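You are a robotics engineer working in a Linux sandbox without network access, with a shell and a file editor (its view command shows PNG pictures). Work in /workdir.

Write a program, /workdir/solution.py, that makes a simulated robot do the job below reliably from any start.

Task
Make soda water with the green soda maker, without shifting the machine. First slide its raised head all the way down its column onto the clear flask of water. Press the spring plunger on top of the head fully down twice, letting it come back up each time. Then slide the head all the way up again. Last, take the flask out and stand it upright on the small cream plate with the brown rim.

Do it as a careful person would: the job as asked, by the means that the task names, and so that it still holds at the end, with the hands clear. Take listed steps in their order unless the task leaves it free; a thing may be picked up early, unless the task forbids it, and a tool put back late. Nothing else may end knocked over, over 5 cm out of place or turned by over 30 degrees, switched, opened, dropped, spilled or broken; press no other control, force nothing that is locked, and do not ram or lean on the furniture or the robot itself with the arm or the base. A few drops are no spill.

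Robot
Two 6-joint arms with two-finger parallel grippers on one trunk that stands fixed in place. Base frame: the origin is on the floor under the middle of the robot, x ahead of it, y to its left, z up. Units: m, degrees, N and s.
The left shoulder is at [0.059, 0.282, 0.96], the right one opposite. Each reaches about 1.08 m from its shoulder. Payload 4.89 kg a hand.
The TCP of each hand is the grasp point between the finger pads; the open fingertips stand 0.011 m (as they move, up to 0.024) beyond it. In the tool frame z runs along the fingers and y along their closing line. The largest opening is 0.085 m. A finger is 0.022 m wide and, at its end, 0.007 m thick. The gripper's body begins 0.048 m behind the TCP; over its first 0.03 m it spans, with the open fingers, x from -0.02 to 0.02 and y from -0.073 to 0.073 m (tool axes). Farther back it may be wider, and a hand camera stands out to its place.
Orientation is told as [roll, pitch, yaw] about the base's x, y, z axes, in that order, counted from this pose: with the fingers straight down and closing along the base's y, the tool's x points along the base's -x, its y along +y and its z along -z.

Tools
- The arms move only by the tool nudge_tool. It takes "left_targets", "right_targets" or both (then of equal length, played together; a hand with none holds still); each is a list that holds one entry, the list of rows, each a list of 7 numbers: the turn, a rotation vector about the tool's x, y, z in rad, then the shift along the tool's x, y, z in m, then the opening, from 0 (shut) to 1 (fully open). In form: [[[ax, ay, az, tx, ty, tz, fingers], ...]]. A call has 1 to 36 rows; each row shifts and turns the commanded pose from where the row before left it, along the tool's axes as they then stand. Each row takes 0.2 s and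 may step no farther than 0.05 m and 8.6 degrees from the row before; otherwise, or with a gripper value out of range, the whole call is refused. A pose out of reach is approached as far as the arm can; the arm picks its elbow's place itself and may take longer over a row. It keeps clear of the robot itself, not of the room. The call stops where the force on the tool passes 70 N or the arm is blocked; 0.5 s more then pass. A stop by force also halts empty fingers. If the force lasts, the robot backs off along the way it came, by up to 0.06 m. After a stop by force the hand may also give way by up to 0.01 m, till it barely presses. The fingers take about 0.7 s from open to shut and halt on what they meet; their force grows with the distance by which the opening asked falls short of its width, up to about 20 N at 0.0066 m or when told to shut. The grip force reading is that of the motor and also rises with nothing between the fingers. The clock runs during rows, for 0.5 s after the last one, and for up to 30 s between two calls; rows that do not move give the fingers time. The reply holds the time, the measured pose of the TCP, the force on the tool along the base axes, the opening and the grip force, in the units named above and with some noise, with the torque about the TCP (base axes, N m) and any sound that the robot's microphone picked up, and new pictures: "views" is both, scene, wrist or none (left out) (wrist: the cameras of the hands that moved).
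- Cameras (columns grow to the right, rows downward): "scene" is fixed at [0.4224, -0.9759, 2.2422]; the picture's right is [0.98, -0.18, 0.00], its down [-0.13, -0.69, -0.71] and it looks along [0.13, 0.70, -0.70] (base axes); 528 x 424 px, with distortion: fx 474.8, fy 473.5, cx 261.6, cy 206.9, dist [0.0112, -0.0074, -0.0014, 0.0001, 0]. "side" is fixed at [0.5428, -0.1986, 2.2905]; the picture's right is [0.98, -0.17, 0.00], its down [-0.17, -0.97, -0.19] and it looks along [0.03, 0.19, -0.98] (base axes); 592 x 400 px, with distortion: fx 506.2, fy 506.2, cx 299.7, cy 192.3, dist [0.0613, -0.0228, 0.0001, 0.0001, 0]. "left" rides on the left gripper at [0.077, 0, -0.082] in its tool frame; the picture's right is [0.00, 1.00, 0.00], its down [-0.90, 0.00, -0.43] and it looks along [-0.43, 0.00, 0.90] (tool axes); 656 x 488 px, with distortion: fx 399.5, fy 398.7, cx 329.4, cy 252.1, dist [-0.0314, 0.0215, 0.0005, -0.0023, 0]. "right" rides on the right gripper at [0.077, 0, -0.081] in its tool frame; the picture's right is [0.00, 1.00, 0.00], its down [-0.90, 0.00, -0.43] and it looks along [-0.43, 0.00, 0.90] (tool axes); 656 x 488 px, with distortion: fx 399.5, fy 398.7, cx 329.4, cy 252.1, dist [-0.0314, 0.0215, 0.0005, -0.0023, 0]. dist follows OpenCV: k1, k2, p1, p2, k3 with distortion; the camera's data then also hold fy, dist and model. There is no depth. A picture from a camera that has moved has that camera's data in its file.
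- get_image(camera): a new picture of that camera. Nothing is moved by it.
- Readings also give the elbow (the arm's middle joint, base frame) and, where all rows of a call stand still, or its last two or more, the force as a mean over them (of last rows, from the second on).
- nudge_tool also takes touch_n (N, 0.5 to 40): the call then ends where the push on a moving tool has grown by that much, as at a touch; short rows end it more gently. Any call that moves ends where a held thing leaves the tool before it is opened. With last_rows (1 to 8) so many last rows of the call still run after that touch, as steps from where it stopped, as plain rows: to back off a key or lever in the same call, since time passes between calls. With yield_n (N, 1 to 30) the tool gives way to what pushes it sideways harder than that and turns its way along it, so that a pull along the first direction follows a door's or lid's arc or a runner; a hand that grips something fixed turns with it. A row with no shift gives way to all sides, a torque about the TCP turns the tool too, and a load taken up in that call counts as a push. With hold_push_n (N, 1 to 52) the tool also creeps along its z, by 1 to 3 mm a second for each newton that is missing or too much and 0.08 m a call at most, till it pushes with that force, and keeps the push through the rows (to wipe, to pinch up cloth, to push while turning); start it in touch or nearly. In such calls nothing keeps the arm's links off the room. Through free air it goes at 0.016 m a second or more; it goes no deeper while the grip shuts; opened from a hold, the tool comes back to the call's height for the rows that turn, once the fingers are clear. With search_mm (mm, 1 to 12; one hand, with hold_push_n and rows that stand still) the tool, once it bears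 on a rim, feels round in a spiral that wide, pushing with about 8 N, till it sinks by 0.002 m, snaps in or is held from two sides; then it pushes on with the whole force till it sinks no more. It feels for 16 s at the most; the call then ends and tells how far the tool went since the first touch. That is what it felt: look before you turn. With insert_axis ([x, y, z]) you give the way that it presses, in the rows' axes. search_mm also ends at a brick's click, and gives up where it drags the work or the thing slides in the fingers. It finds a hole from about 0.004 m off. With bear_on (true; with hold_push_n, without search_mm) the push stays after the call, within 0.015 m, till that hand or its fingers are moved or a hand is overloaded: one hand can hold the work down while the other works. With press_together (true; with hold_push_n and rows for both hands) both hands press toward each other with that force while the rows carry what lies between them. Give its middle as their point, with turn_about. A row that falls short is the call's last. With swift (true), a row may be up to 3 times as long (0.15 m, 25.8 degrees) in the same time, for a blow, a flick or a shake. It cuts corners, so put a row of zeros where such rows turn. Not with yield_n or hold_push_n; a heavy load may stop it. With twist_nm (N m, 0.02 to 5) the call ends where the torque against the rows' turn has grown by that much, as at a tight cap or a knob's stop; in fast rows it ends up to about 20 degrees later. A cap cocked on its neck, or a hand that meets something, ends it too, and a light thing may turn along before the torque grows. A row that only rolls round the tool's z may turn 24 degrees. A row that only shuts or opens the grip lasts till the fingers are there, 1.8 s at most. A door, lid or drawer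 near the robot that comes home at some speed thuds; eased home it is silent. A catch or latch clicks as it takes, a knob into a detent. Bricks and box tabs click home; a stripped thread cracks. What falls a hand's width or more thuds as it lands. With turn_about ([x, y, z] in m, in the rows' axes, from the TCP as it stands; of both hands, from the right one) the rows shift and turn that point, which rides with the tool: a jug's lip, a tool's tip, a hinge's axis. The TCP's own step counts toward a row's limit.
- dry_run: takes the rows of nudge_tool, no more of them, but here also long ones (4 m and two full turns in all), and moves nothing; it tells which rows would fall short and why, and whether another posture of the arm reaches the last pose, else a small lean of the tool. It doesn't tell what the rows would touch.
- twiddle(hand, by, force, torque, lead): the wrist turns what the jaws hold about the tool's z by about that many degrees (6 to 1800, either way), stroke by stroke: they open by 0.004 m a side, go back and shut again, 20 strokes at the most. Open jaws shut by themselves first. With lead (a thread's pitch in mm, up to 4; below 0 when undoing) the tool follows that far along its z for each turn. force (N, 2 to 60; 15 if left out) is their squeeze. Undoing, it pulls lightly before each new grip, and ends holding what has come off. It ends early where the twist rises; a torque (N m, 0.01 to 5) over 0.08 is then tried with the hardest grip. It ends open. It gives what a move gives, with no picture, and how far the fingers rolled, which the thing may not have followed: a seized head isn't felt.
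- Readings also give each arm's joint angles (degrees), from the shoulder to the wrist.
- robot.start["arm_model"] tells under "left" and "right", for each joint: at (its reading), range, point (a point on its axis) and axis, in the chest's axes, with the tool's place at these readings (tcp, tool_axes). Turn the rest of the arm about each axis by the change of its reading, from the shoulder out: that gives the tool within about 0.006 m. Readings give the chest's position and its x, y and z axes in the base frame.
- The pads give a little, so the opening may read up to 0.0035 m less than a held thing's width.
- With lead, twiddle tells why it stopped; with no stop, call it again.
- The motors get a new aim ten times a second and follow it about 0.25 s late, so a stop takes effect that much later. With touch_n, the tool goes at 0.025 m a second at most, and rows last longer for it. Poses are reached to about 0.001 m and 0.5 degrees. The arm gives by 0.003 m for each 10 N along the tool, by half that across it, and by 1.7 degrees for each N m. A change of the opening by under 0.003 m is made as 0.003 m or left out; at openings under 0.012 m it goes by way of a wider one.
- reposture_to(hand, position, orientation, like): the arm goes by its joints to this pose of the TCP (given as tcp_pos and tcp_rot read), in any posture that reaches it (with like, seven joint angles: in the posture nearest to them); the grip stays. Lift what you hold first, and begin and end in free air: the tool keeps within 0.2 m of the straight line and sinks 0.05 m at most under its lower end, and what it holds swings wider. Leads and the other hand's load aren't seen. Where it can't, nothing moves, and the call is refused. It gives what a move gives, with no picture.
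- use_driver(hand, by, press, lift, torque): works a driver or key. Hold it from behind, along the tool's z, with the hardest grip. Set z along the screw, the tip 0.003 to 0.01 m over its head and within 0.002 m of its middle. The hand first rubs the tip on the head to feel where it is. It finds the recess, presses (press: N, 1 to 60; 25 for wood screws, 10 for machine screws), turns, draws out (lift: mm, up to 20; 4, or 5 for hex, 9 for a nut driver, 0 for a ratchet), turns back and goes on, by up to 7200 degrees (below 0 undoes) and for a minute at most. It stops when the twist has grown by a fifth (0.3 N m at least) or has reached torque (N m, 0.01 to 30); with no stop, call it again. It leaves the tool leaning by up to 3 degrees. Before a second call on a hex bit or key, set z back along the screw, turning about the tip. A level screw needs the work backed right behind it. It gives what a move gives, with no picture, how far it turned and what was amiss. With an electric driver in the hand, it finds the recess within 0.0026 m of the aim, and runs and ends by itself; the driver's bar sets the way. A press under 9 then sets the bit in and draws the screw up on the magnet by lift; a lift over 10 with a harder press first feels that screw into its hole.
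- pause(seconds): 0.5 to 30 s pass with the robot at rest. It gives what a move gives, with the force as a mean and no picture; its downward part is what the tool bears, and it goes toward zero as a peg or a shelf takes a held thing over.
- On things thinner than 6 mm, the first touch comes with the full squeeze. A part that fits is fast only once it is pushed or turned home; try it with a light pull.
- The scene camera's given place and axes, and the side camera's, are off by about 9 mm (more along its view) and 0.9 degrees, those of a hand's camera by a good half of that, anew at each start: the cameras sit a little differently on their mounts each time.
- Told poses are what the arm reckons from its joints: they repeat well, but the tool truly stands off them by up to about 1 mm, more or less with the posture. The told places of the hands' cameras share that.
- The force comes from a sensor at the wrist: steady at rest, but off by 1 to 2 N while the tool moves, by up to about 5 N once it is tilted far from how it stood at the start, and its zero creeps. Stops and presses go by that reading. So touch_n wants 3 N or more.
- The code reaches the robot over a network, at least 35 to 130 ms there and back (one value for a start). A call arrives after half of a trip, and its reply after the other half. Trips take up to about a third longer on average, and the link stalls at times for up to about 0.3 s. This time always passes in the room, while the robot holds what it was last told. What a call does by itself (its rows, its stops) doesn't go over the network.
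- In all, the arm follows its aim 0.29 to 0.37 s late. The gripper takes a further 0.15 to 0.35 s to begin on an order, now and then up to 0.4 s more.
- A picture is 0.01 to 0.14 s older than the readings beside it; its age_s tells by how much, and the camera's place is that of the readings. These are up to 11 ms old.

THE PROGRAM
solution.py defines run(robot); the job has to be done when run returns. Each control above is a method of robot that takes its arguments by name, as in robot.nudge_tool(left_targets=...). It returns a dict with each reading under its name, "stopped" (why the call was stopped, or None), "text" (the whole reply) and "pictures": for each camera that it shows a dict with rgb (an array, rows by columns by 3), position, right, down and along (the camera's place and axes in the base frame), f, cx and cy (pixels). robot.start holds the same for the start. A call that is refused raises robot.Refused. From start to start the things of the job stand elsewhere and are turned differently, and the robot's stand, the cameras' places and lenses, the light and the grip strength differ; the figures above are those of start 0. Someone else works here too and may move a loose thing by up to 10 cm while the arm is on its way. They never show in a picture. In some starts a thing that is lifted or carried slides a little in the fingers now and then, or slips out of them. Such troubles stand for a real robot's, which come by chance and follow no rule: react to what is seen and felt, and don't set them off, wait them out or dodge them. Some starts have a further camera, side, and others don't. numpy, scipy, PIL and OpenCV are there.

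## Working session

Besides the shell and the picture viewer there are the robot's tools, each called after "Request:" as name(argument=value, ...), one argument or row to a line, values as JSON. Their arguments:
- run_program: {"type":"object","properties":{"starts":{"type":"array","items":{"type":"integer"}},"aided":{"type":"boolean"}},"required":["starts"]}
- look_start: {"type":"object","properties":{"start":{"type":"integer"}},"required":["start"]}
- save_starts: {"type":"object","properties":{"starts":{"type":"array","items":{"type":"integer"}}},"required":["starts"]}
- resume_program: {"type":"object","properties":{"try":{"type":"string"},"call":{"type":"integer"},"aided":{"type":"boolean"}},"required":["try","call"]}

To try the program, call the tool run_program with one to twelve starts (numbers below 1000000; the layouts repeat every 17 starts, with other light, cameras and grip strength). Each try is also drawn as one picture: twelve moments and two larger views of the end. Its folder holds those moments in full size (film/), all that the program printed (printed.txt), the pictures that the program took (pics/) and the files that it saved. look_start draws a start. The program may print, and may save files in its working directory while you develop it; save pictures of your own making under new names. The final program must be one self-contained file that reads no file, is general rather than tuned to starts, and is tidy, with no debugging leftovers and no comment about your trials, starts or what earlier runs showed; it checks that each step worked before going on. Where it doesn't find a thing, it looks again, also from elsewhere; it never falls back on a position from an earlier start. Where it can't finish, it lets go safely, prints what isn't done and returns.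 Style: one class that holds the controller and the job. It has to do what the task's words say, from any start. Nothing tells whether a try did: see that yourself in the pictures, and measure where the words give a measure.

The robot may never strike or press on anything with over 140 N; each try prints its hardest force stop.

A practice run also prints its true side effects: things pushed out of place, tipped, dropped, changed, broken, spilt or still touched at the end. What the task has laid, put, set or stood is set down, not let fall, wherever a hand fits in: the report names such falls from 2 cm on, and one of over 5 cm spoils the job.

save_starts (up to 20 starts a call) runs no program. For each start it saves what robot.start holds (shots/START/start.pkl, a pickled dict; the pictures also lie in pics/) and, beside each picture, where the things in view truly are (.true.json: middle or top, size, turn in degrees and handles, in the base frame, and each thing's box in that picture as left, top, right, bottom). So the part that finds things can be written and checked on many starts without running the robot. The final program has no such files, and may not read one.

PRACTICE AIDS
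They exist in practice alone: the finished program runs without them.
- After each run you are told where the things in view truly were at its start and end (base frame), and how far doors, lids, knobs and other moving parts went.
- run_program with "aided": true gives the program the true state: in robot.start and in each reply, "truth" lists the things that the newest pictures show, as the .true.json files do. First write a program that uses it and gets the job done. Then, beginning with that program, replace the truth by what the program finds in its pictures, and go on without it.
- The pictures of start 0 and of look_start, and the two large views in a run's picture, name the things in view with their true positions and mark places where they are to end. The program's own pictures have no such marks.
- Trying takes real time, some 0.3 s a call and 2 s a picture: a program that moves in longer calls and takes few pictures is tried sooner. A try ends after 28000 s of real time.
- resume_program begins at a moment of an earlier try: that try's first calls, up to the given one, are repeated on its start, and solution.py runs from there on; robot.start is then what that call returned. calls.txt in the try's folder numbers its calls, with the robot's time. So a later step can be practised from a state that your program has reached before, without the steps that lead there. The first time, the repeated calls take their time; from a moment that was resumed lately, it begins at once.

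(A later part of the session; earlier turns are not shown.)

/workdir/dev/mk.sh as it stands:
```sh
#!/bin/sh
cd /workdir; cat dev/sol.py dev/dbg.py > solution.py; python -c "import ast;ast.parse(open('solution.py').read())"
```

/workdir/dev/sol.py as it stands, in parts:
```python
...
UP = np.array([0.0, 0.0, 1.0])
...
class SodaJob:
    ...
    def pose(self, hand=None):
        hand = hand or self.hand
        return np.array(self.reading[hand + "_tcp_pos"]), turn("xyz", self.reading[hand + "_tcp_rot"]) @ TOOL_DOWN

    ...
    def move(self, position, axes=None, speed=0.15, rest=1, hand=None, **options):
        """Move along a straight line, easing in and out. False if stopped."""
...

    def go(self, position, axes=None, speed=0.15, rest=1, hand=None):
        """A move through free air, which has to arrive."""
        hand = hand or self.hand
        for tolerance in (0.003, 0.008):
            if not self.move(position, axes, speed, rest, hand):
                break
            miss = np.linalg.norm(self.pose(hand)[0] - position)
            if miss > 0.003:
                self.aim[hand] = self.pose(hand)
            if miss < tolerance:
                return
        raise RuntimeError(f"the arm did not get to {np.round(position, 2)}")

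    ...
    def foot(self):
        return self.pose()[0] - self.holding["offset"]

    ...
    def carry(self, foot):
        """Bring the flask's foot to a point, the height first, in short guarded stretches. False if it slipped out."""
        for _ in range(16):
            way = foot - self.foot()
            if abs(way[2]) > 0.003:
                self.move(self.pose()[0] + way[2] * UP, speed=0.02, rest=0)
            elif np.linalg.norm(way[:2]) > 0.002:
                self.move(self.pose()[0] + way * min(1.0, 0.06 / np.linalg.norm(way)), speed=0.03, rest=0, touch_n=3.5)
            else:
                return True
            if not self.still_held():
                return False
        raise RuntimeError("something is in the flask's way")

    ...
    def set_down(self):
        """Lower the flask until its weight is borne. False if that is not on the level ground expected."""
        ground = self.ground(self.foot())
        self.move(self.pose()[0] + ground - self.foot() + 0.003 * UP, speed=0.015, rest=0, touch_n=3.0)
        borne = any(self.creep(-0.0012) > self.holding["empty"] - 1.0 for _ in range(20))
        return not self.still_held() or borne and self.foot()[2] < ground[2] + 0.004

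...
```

Request:
run_program(
  starts=[15,11],
  aided=true,
)

```text
start 15: the program ran to its end; ended at 230 s after 137 calls; force stops 0; side effects: none; picture: runs/008_start15/film.png
truly, at the start (base frame, m): soda maker head middle [0.812, -0.04, 1.336], slid to 0.1584 (shut 0.0, open 0.16); soda maker plunger middle [0.793, -0.04, 1.39], slid to -0.0 (shut 0.0, open 0.012); soda flask middle [0.768, -0.04, 1.023], turned 0.0 degrees; side plate middle [0.744, -0.321, 0.922], turned -114.0 degrees; mug middle [0.784, 0.362, 0.958], turned 40.0 degrees; espresso beaker middle [0.77, 0.17, 0.953], turned 0.0 degrees
truly, at the end (base frame, m): soda maker head middle [0.811, -0.04, 1.337], slid to 0.1599 (shut 0.0, open 0.16); soda maker plunger middle [0.792, -0.04, 1.391], slid to -0.0 (shut 0.0, open 0.012); soda flask middle [0.741, -0.32, 1.01], turned 0.0 degrees; side plate middle [0.744, -0.321, 0.922], turned -114.0 degrees; espresso beaker middle [0.77, 0.17, 0.953], turned 0.0 degrees; mug middle [0.784, 0.362, 0.958], turned 40.0 degrees; soda maker middle [0.822, -0.04, 1.125], turned -90.0 degrees
truly, parts that move: soda maker head slides from 0 (shut) to 160 (open) mm: 158.4 at the start, -0 to 160 on the way, 159.9 at the end; soda maker plunger slides from 0 (shut) to 12 (open) mm: -0 at the start, -0 to 12 on the way, -0 at the end; paper straw drawer slides from 0 (shut) to 160 (open) mm: 0 at the start, 0 to 0 on the way, 0 at the end; coffee filter drawer slides from 0 (shut) to 160 (open) mm: 0 at the start, 0 to 0 on the way, 0 at the end; descaler drawer slides from 0 (shut) to 160 (open) mm: 0 at the start, 0 to 0 on the way, 0 at the end; kettle switch turns from 0 (shut) to 14 (open) degrees: 0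 at the start, 0 to 0 on the way, 0 at the end; kettle lid turns from 0 (shut) to 82 (open) degrees: -0 at the start, -0 to -0 on the way, -0 at the end; frother button slides from 0 (shut) to 3 (open) mm: -0 at the start, -0 to -0 on the way, -0 at the end
The soda water is made and stands on the plate.

start 11: the program ran to its end; ended at 235 s after 150 calls; force stops 0; side effects: none; picture: runs/008_start11/film.png
truly, at the start (base frame, m): soda maker head middle [0.762, -0.04, 1.336], slid to 0.1584 (shut 0.0, open 0.16); soda maker plunger middle [0.743, -0.04, 1.39], slid to -0.0 (shut 0.0, open 0.012); soda flask middle [0.718, -0.04, 1.023], turned 0.0 degrees; side plate middle [0.684, -0.315, 0.922], turned 106.0 degrees; mug middle [0.734, 0.362, 0.958], turned 40.0 degrees; espresso beaker middle [0.72, 0.17, 0.953], turned 0.0 degrees; water jug middle [0.73, -0.55, 0.982], turned 90.0 degrees; soda maker middle [0.773, -0.04, 1.125], turned -90.0 degrees
truly, at the end (base frame, m): soda maker head middle [0.762, -0.04, 1.337], slid to 0.1599 (shut 0.0, open 0.16); soda maker plunger middle [0.743, -0.041, 1.391], slid to -0.0 (shut 0.0, open 0.012); soda flask middle [0.681, -0.313, 1.01], turned -3.0 degrees; side plate middle [0.684, -0.315, 0.922], turned 106.0 degrees; espresso beaker middle [0.72, 0.17, 0.953], turned 0.0 degrees; mug middle [0.734, 0.362, 0.958], turned 40.0 degrees; soda maker middle [0.773, -0.04, 1.125], turned -90.0 degrees
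truly, parts that move: soda maker head slides from 0 (shut) to 160 (open) mm: 158.4 at the start, -0 to 160 on the way, 159.9 at the end; soda maker plunger slides from 0 (shut) to 12 (open) mm: -0 at the start, -0 to 12 on the way, -0 at the end; paper straw drawer slides from 0 (shut) to 160 (open) mm: 0 at the start, 0 to 0 on the way, 0 at the end; coffee filter drawer slides from 0 (shut) to 160 (open) mm: 0 at the start, 0 to 0 on the way, 0 at the end; descaler drawer slides from 0 (shut) to 160 (open) mm: 0 at the start, 0 to 0 on the way, 0 at the end; kettle switch turns from 0 (shut) to 14 (open) degrees: 0 at the start, 0 to 0 on the way, 0 at the end; kettle lid turns from 0 (shut) to 82 (open) degrees: -0 at the start, -0 to -0 on the way, -0 at the end; frother button slides from 0 (shut) to 3 (open) mm: -0 at the start, -0 to -0 on the way, -0 at the end
The soda water is made and stands on the plate.
```

```bash
cd /workdir && cut -c1-170 runs/008_start15/log.txt | grep -v "truth" | sed 's/np.float64//g; s/array//g'
```

```text
> first_look []
  = scan_for_machine  True score 1.204 (([ 0.7625, -0.05  ,  0.9125]), 0.0) 0.1s
  = find_plate right [ 0.7445 -0.322   0.9125] score 0.826  0.4s
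    #1 l t=4.4 [0.5526, 0.2099, 1.2923] F [1.4, 0.1, -1.8] w 0.0851 
    #2 r t=8.3 [0.4196, -0.0497, 1.2999] F [-1.1, -1.6, 2.3] w 0.0851 
> survey_machine []
    #3 r t=10.7 [0.5328, -0.2117, 1.2724] F [-0.9, -1.5, 1.1] w 0.0851 
    #4 r t=13.0 [0.5237, -0.126, 1.2725] F [0.0, -1.5, 0.5] w 0.0851 
    #5 r t=15.2 [0.5024, -0.0504, 1.2722] F [1.0, -1.6, -1.1] w 0.0851 
    #6 r t=19.9 [0.5432, -0.051, 1.2723] F [0.7, -1.3, -1.8] w 0.0851 
  = calibrate  True score 452 (([ 3.2014, -5.3975,  0.5763]), ([-0.0664, -0.2958,  0.0275])) 0.8s
  = scan_for_machine  True score 1.651 (([ 0.7805, -0.044 ,  0.9125]), 0.0) 0.1s
  = scan_for_head  None score 1.651 0.16 0.0s
  = fit_machine  None score 1.651 (([ 0.7692, -0.0402,  0.9091]), (0.1744934666950632), (0.1599076886861325)) 0.1s
  = machine_in_place right True score (109, 0.83)  0.0s
  = machine_in_place right False score (0, 0)  0.0s
  = machine_in_place right True score (91, 0.75)  0.0s
  = machine_in_place right True score (103, 0.43)  0.0s
    #7 r t=22.4 [0.5551, -0.0421, 1.3222] F [0.7, -0.8, -1.2] w 0.0428 
  = find_flask  [ 0.7652 -0.0387  0.9271] score 0.618  0.0s
> slide_head [-1]
    #8 r t=23.8 [0.555, -0.0421, 1.3221] F [0.8, -0.9, -1.5] w 0.0428 
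  = machine_in_place right True score (100, 0.5)  0.0s
    #9 r t=25.9 [0.6551, -0.0414, 1.3222] F [0.2, -1.3, -1.2] w 0.0428 
    #10 r t=28.6 [0.6947, -0.0412, 1.3221] F [0.5, -1.1, -1.3] w 0.0428 
    #11 r t=30.9 [0.6946, -0.0412, 1.322] F [0.6, -1.2, -1.3] w 0.0087 
> run_to_stop [-1]
    #12 r t=32.7 [0.6947, -0.0413, 1.3174] F [1.4, -0.8, 0.2] w 0.0087 
    #13 r t=39.9 [0.6948, -0.0411, 1.1668] F [1.2, -1.3, 0.7] w 0.0087 
    #14 r t=41.6 [0.6948, -0.0411, 1.1666] F [1.4, -1.1, 0.1] w 0.0087 
    #15 r t=43.4 [0.6946, -0.0413, 1.1657] F [1.2, -0.8, 0.8] w 0.0087 
    #16 r t=45.1 [0.6946, -0.041, 1.1648] F [1.1, -1.6, 0.5] w 0.0087 
    #17 r t=46.9 [0.6947, -0.0413, 1.1636] F [1.4, -1.9, 1.2] w 0.0087 
    #18 r t=48.6 [0.6947, -0.0413, 1.1636] F [1.3, -0.9, 2.3] w 0.0087 
    #19 r t=50.4 [0.6947, -0.0413, 1.1635] F [1.4, -0.9, 4.6] w 0.0087 
    #20 r t=52.1 [0.6948, -0.0413, 1.1635] F [1.2, -1.9, 6.9] w 0.0087 
    #21 r t=53.9 [0.6947, -0.0413, 1.1635] F [1.5, -1.5, 4.6] w 0.0087 
    #22 r t=56.6 [0.6947, -0.0414, 1.1635] F [1.1, -1.7, -1.0] w 0.0428 
    #23 r t=59.4 [0.555, -0.0413, 1.1625] F [1.6, -1.2, -1.1] w 0.0428 
  = machine_in_place right True score (100, 0.58)  0.0s
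  = find_flask  [ 0.7657 -0.0397  0.9271] score 0.696  0.1s
> press_plunger []
    #24 r t=64.2 [0.6153, -0.0413, 1.2813] F [0.9, -0.8, -1.2] w 0.0 
  = machine_in_place right True score (81, 1.0)  0.0s
    #25 r t=66.9 [0.7653, -0.0411, 1.266] F [0.5, -1.0, -1.2] w 0.0 
    #26 r t=68.9 [0.7655, -0.041, 1.2554] F [0.9, -1.1, -0.7] w 0.0 
    #27 r t=70.8 [0.7655, -0.041, 1.2523] F [0.8, -1.3, -0.3] w 0.0 
    #28 r t=72.5 [0.7656, -0.0413, 1.2509] F [1.5, -0.6, 3.4] w 0.0 
    #29 r t=74.3 [0.7655, -0.0411, 1.2482] F [1.5, -1.1, 4.9] w 0.0 
    #30 r t=76.0 [0.7654, -0.0411, 1.2465] F [1.4, -1.4, 5.7] w 0.0 
    #31 r t=77.8 [0.7655, -0.0412, 1.2436] F [1.8, -0.9, 7.3] w 0.0  heard: click
    #32 r t=79.5 [0.7654, -0.0411, 1.2412] F [2.4, -1.0, 8.8] w 0.0 
    #33 r t=81.2 [0.7651, -0.0413, 1.2397] F [2.7, -1.1, 10.1] w 0.0 
    #34 r t=83.0 [0.765, -0.0414, 1.2394] F [3.8, -0.6, 16.7] w 0.0 
    #35 r t=85.3 [0.7653, -0.041, 1.2482] F [1.9, -1.1, 4.5] w 0.0 
    #36 r t=87.5 [0.7655, -0.0412, 1.2659] F [1.0, -0.9, -1.7] w 0.0 
    #37 r t=90.5 [0.6149, -0.0413, 1.2666] F [1.2, -1.0, -1.5] w 0.0 
> press_plunger []
    #38 r t=91.7 [0.6152, -0.0413, 1.2812] F [0.9, -0.9, -1.8] w 0.0 
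  = machine_in_place right True score (82, 1.0)  0.0s
    #39 r t=94.3 [0.7655, -0.0413, 1.2659] F [0.5, -1.1, -1.1] w 0.0 
    #40 r t=96.3 [0.7652, -0.0413, 1.2551] F [0.8, -1.5, -1.3] w 0.0 
    #41 r t=98.0 [0.7657, -0.0412, 1.2523] F [1.4, -0.8, -0.7] w 0.0 
    #42 r t=99.8 [0.7655, -0.0412, 1.2505] F [1.5, -1.1, 3.1] w 0.0 
    #43 r t=101.5 [0.7655, -0.0414, 1.2485] F [1.5, -0.7, 4.7] w 0.0 
    #44 r t=103.3 [0.7655, -0.0413, 1.2463] F [1.4, -0.7, 6.0] w 0.0 
    #45 r t=105.0 [0.7656, -0.0412, 1.2436] F [1.8, -0.8, 7.5] w 0.0  heard: click
    #46 r t=106.8 [0.7656, -0.0412, 1.2411] F [2.5, -0.7, 9.0] w 0.0 
    #47 r t=108.5 [0.7653, -0.0415, 1.2397] F [2.5, -0.8, 11.1] w 0.0 
    #48 r t=110.3 [0.7652, -0.0415, 1.2395] F [3.6, -0.5, 16.7] w 0.0 
    #49 r t=112.7 [0.7656, -0.0414, 1.2478] F [1.9, -1.0, 4.0] w 0.0 
    #50 r t=114.8 [0.7656, -0.0412, 1.2657] F [1.1, -0.9, -1.7] w 0.0 
    #51 r t=117.8 [0.6149, -0.0416, 1.2661] F [1.2, -0.9, -0.9] w 0.0 
> slide_head [1]
    #52 r t=122.3 [0.5552, -0.0406, 1.1625] F [1.1, -0.7, -1.1] w 0.0423 
  = machine_in_place right True score (101, 0.55)  0.0s
    #53 r t=124.4 [0.6549, -0.0408, 1.1624] F [0.6, -1.1, -1.5] w 0.0423 
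    #54 r t=127.1 [0.6953, -0.0415, 1.1623] F [0.5, -0.8, -1.7] w 0.0423 
    #55 r t=129.4 [0.6952, -0.0415, 1.1636] F [0.9, -0.7, 1.2] w 0.0087 
> run_to_stop [1]
    #56 r t=131.2 [0.6954, -0.0415, 1.1657] F [0.8, -1.0, -9.6] w 0.0087 
    #57 r t=138.4 [0.6951, -0.0413, 1.3178] F [0.7, -1.3, -10.6] w 0.0087 
    #58 r t=140.2 [0.6951, -0.0414, 1.3179] F [0.4, -1.2, -10.1] w 0.0087 
    #59 r t=141.9 [0.695, -0.0413, 1.3186] F [0.5, -1.2, -10.9] w 0.0087 
    #60 r t=143.7 [0.6949, -0.0413, 1.32] F [0.2, -1.2, -10.1] w 0.0087 
    #61 r t=145.4 [0.6949, -0.0413, 1.3204] F [0.2, -1.2, -10.4] w 0.0087 
    #62 r t=147.2 [0.695, -0.0414, 1.3219] F [-0.1, -0.7, -10.4] w 0.0087 
    #63 r t=148.9 [0.695, -0.0413, 1.3227] F [-0.5, -1.2, -10.4] w 0.0087 
    #64 r t=150.6 [0.6952, -0.0415, 1.3239] F [-0.3, -1.5, -10.3] w 0.0087 
    #65 r t=152.4 [0.6954, -0.0412, 1.3242] F [1.3, -0.9, -13.9] w 0.0087 
    #66 r t=154.1 [0.695, -0.0412, 1.3239] F [-0.8, -0.8, -9.2] w 0.0087 
    #67 r t=156.5 [0.695, -0.0412, 1.3238] F [1.5, -1.5, -2.0] w 0.0428 
    #68 r t=159.2 [0.5555, -0.0418, 1.3238] F [1.6, -1.4, -1.5] w 0.0428 
  = machine_in_place right True score (101, 0.56)  0.0s
> survey_plate []
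    #69 r t=163.9 [0.505, -0.3227, 1.1787] F [1.1, -0.5, -1.0] w 0.0851 
  = find_plate right [ 0.7432 -0.3202  0.9091] score 0.839  0.3s
  = find_plate left [ 0.7432 -0.3302  0.9091] score 0.381  0.3s
  = find_plate scene [ 0.7352 -0.3282  0.9091] score 0.606  0.3s
  = find_plate side [ 0.7412 -0.3322  0.9091] score 0.63  0.3s
> take_flask []
> survey_flask []
    #70 r t=167.5 [0.5706, -0.1341, 1.1261] F [-0.4, -2.3, 0.8] w 0.0851 
    #71 r t=169.6 [0.5506, -0.0407, 1.1269] F [1.3, -1.4, -1.4] w 0.0851 
  = find_flask  [ 0.7687 -0.0397  0.9271] score 0.687  0.3s
    #72 r t=172.4 [0.6457, -0.0401, 1.0384] F [1.1, -1.3, -1.3] w 0.0851 
  = find_flask  [ 0.7702 -0.0417  0.9271] score 0.731  0.0s
  = find_flask  [ 0.7692 -0.0397  0.9271] score 0.672  0.1s
    #73 r t=174.6 [0.7061, -0.0405, 1.0391] F [0.5, -1.0, -0.9] w 0.0851 
  = find_flask  [ 0.7662 -0.0407  0.9271] score 0.588  0.0s
  = find_flask  [ 0.7692 -0.0397  0.9271] score 0.63  0.2s
    #74 r t=178.3 [0.7665, -0.0403, 1.0383] F [0.7, -1.4, -0.9] w 0.0851 
  = find_flask  [ 0.7712 -0.0397  0.9271] score 0.528  0.1s
  = find_flask  [ 0.7697 -0.0397  0.9271] score 0.585  0.3s
    #75 r t=180.9 [0.7665, -0.0406, 1.0382] F [0.1, -1.8, -0.9] w 0.0736 
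  = flask_in_hand  [-0.001  -0.      0.1105] score 0.523  0.1s
> carry []
    #76 r t=182.5 [0.7677, -0.041, 1.0481] F [0.9, -1.2, -5.8] w 0.0736 
  = flask_in_hand  [-0.001  -0.      0.1105] score 0.544  0.1s
    #77 r t=183.8 [0.7661, -0.0413, 1.0486] F [1.0, -1.2, -6.0] w 0.0736 
  = flask_in_hand  [-0.003 -0.     0.111] score 0.514  0.1s
    #78 r t=184.9 [0.7644, -0.0414, 1.0485] F [1.3, -0.9, -6.0] w 0.0736 
  = flask_in_hand  [-0.001  -0.      0.1105] score 0.477  0.1s
> carry []
    #79 r t=188.6 [0.7667, -0.1008, 1.0482] F [1.1, -1.0, -5.8] w 0.0736 
  = flask_in_hand  [-0.002  -0.      0.1105] score 0.458  0.1s
    #80 r t=189.8 [0.7658, -0.1006, 1.0485] F [1.1, -1.3, -5.6] w 0.0736 
  = flask_in_hand  [-0.001  -0.      0.1105] score 0.464  0.1s
> carry []
    #81 r t=191.3 [0.7672, -0.1007, 1.0559] F [1.1, -0.7, -5.5] w 0.0736 
  = flask_in_hand  [-0.001  -0.      0.1105] score 0.454  0.1s
    #82 r t=195.1 [0.7598, -0.1606, 1.0553] F [1.2, -0.9, -5.9] w 0.0736 
  = flask_in_hand  [-0.002  -0.      0.1105] score 0.503  0.1s
    #83 r t=198.9 [0.7522, -0.2208, 1.0555] F [1.0, -1.0, -5.5] w 0.0736 
  = flask_in_hand  [-0.001  -0.      0.1105] score 0.416  0.1s
    #84 r t=202.7 [0.7454, -0.2809, 1.0562] F [0.8, -0.9, -5.2] w 0.0736 
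  = flask_in_hand  [-0.001  -0.      0.1105] score 0.383  0.1s
    #85 r t=205.4 [0.7394, -0.3208, 1.0562] F [1.6, -0.3, -5.3] w 0.0736 
  = flask_in_hand  [-0.001  -0.      0.1105] score 0.445  0.1s
> plate_moved []
  = find_plate left [ 0.7432 -0.3282  0.9091] score 0.352  0.3s
> set_down []
    #86 r t=208.7 [0.7404, -0.3214, 1.0282] F [1.2, -1.3, -5.3] w 0.0736 
    #87 r t=210.4 [0.74, -0.3211, 1.0271] F [1.2, -1.4, -5.2] w 0.0736 
    #88 r t=212.2 [0.7402, -0.3213, 1.0259] F [1.2, -1.2, -5.1] w 0.0736 
    #89 r t=213.9 [0.7402, -0.3213, 1.0252] F [0.7, -1.3, -0.9] w 0.0736 
  = flask_in_hand  [-0.001  -0.      0.1105] score 0.474  0.1s
> plate_moved []
  = find_plate left [ 0.7432 -0.3282  0.9091] score 0.338  0.3s
> let_go []
    #90 r t=217.0 [0.7401, -0.3213, 1.0252] F [1.2, -1.5, -0.9] w 0.0851 
    #91 r t=219.7 [0.6101, -0.3211, 1.0248] F [1.1, -1.5, -1.2] w 0.0851 
> survey_flask []
    #92 r t=221.7 [0.5447, -0.2292, 1.1132] F [2.4, -1.0, -2.8] w 0.0851 
    #93 r t=223.7 [0.5248, -0.3221, 1.1135] F [1.1, -0.9, -1.0] w 0.0851 
  = find_flask  [ 0.7407 -0.3203  0.9141] score 0.631  0.3s
> survey_plate []
    #94 r t=225.7 [0.5033, -0.321, 1.1783] F [1.2, -0.9, -1.0] w 0.0851 
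  = find_plate right [ 0.7432 -0.3202  0.9091] score 0.688  0.3s
  = find_plate left [ 0.7432 -0.3302  0.9091] score 0.33  0.3s
  = find_plate scene [ 0.7352 -0.3282  0.9091] score 0.555  0.3s
  = find_plate side [ 0.7412 -0.3322  0.9091] score 0.595  0.3s
> keep_head_up []
    #95 r t=229.4 [0.5072, -0.1375, 1.2685] F [0.3, -2.1, 0.4] w 0.0851 
  = machine_in_place right True score (99, 0.6)  0.0s
```

View /workdir/runs/008_start11/film.png

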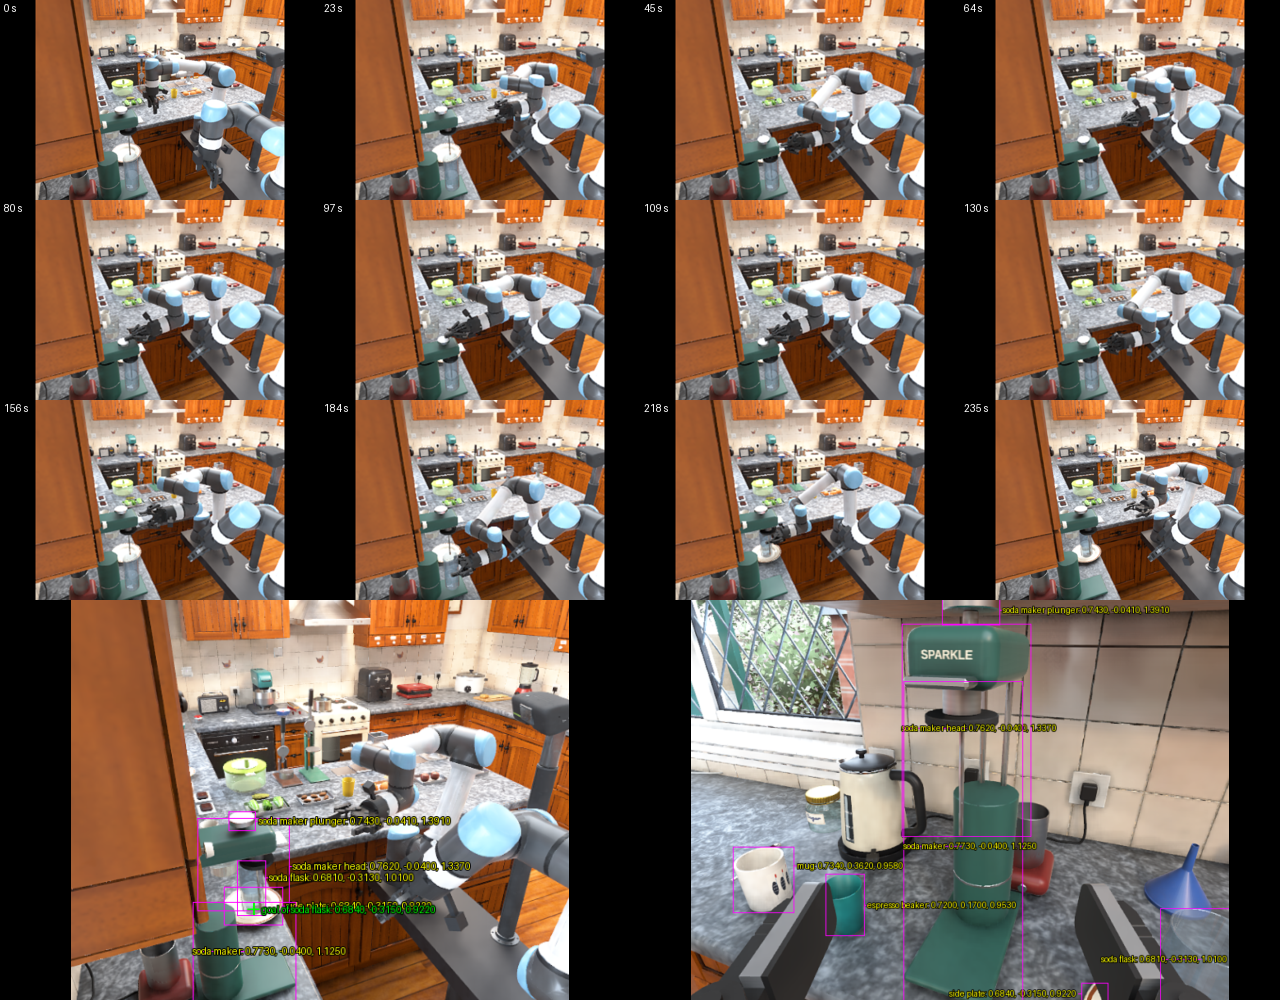

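```bash
cd /workdir/dev && python - <<'E'
s=open('sol.py').read()
def rep(a,b):
    global s
    assert s.count(a)==1,(s.count(a),a)
    s=s.replace(a,b)
rep('''                self.move(self.pose()[0] + way[2] * UP, speed=0.02, rest=0)
            elif np.linalg.norm(way[:2]) > 0.002:
                self.move(self.pose()[0] + way * min(1.0, 0.06 / np.linalg.norm(way)), speed=0.03, rest=0, touch_n=3.5)
''','''                self.shift(way[2] * UP, speed=0.02, rest=0)
            elif np.linalg.norm(way[:2]) > 0.003:
                self.shift(way * min(1.0, 0.06 / np.linalg.norm(way)), speed=0.03, rest=0, touch_n=3.5)
''')
rep("self.move(self.pose()[0] + ground - self.foot() + 0.003 * UP, speed","self.shift(ground - self.foot() + 0.003 * UP, speed")
rep('''    def go(self''','''    def shift(self, way, **options):
        return self.move(self.aim[self.hand][0] + way, **options)

    def go(self''')
open('sol.py','w').write(s)
E
./mk.sh
cat > summ.py <<'E'
import sys,re,glob,ast,numpy as np
for d in sorted(sum([glob.glob(f'/workdir/runs/{a}*') for a in sys.argv[1:]],[]),key=lambda d:(d.split('/')[-1][:3],int(d.split('start')[-1]))):
    try: t=open(d+'/log.txt').read()
    except Exception: continue
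    L=t.split('\n'); cnt=lambda n:len(re.findall('> '+n,t))
    def sc(n,pat=r'score ([\d.]+)'): return [float(m.group(1)) for l in L if l.startswith('  = '+n) for m in [re.search(pat,l)] if m]
    mip=[x for x in sc('machine_in_place',r'score \(\d+, ([\d.]+)') if x>0]
    fit=re.findall(r'fit_machine.*array\(\[(.*?)\]\), np.float64\((.*?)\), np.float64\((.*?)\)',t)
    tr=[dict((k,c) for k,c,_ in ast.literal_eval(l.strip()[6:])) for l in L if l.strip().startswith('truth')]
    err=''
    if fit and tr: o=np.array([float(x) for x in fit[0][0].split(',')]); err='%s h%.1f'%(np.round((o-[*tr[0]['flask'][:2],.91])*1000,1),float(fit[0][1]))
    pl=[np.array(x['plate']) for x in tr if 'plate' in x]
    mv=max([np.linalg.norm(p-pl[0]) for p in pl],default=0)
    zs=[float(m) for m in re.findall(r'flask_in_hand  \[\s*\S+\s+\S+\s+([\d.]+)',t)]
    mn=lambda v:'%.2f'%min(v) if v else '-'
    print(d.split('/')[-1],'cal',[int(x) for x in sc('calibrate',r'score (\d+)')],err,'mip',mn(mip),'fl',mn(sc('find_flask')),'hand',mn(sc('flask_in_hand')),'pl l/sc',mn(sc('find_plate left')),mn(sc('find_plate scene')),
      '| n',cnt('survey_machine'),cnt('slide_head'),cnt('take_flask'),cnt('survey_flask'),cnt('put_on_seat'),'stops',t.count('stopped in'),'clk',t.count('click'),'slide %.0f'%(1000*(max(zs)-min(zs)) if zs else -1),'platemv %.0f'%(mv*1000),'EXC' if 'Traceback' in t else '', set(re.findall(r'heard: (?!click)(.*)',t)) or '')
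E
python summ.py 008
```

```text
008_start11 cal [354] [ 2.   0.  -0.4] h0.2 mip 0.30 fl 0.50 hand 0.40 pl l/sc 0.30 0.16 | n 1 2 1 2 0 stops 1 clk 2 slide 11 platemv 0  
008_start15 cal [452] [ 1.2 -0.2 -0.9] h0.2 mip 0.43 fl 0.53 hand 0.38 pl l/sc 0.33 0.56 | n 1 2 1 2 0 stops 0 clk 2 slide 1 platemv 0  
```

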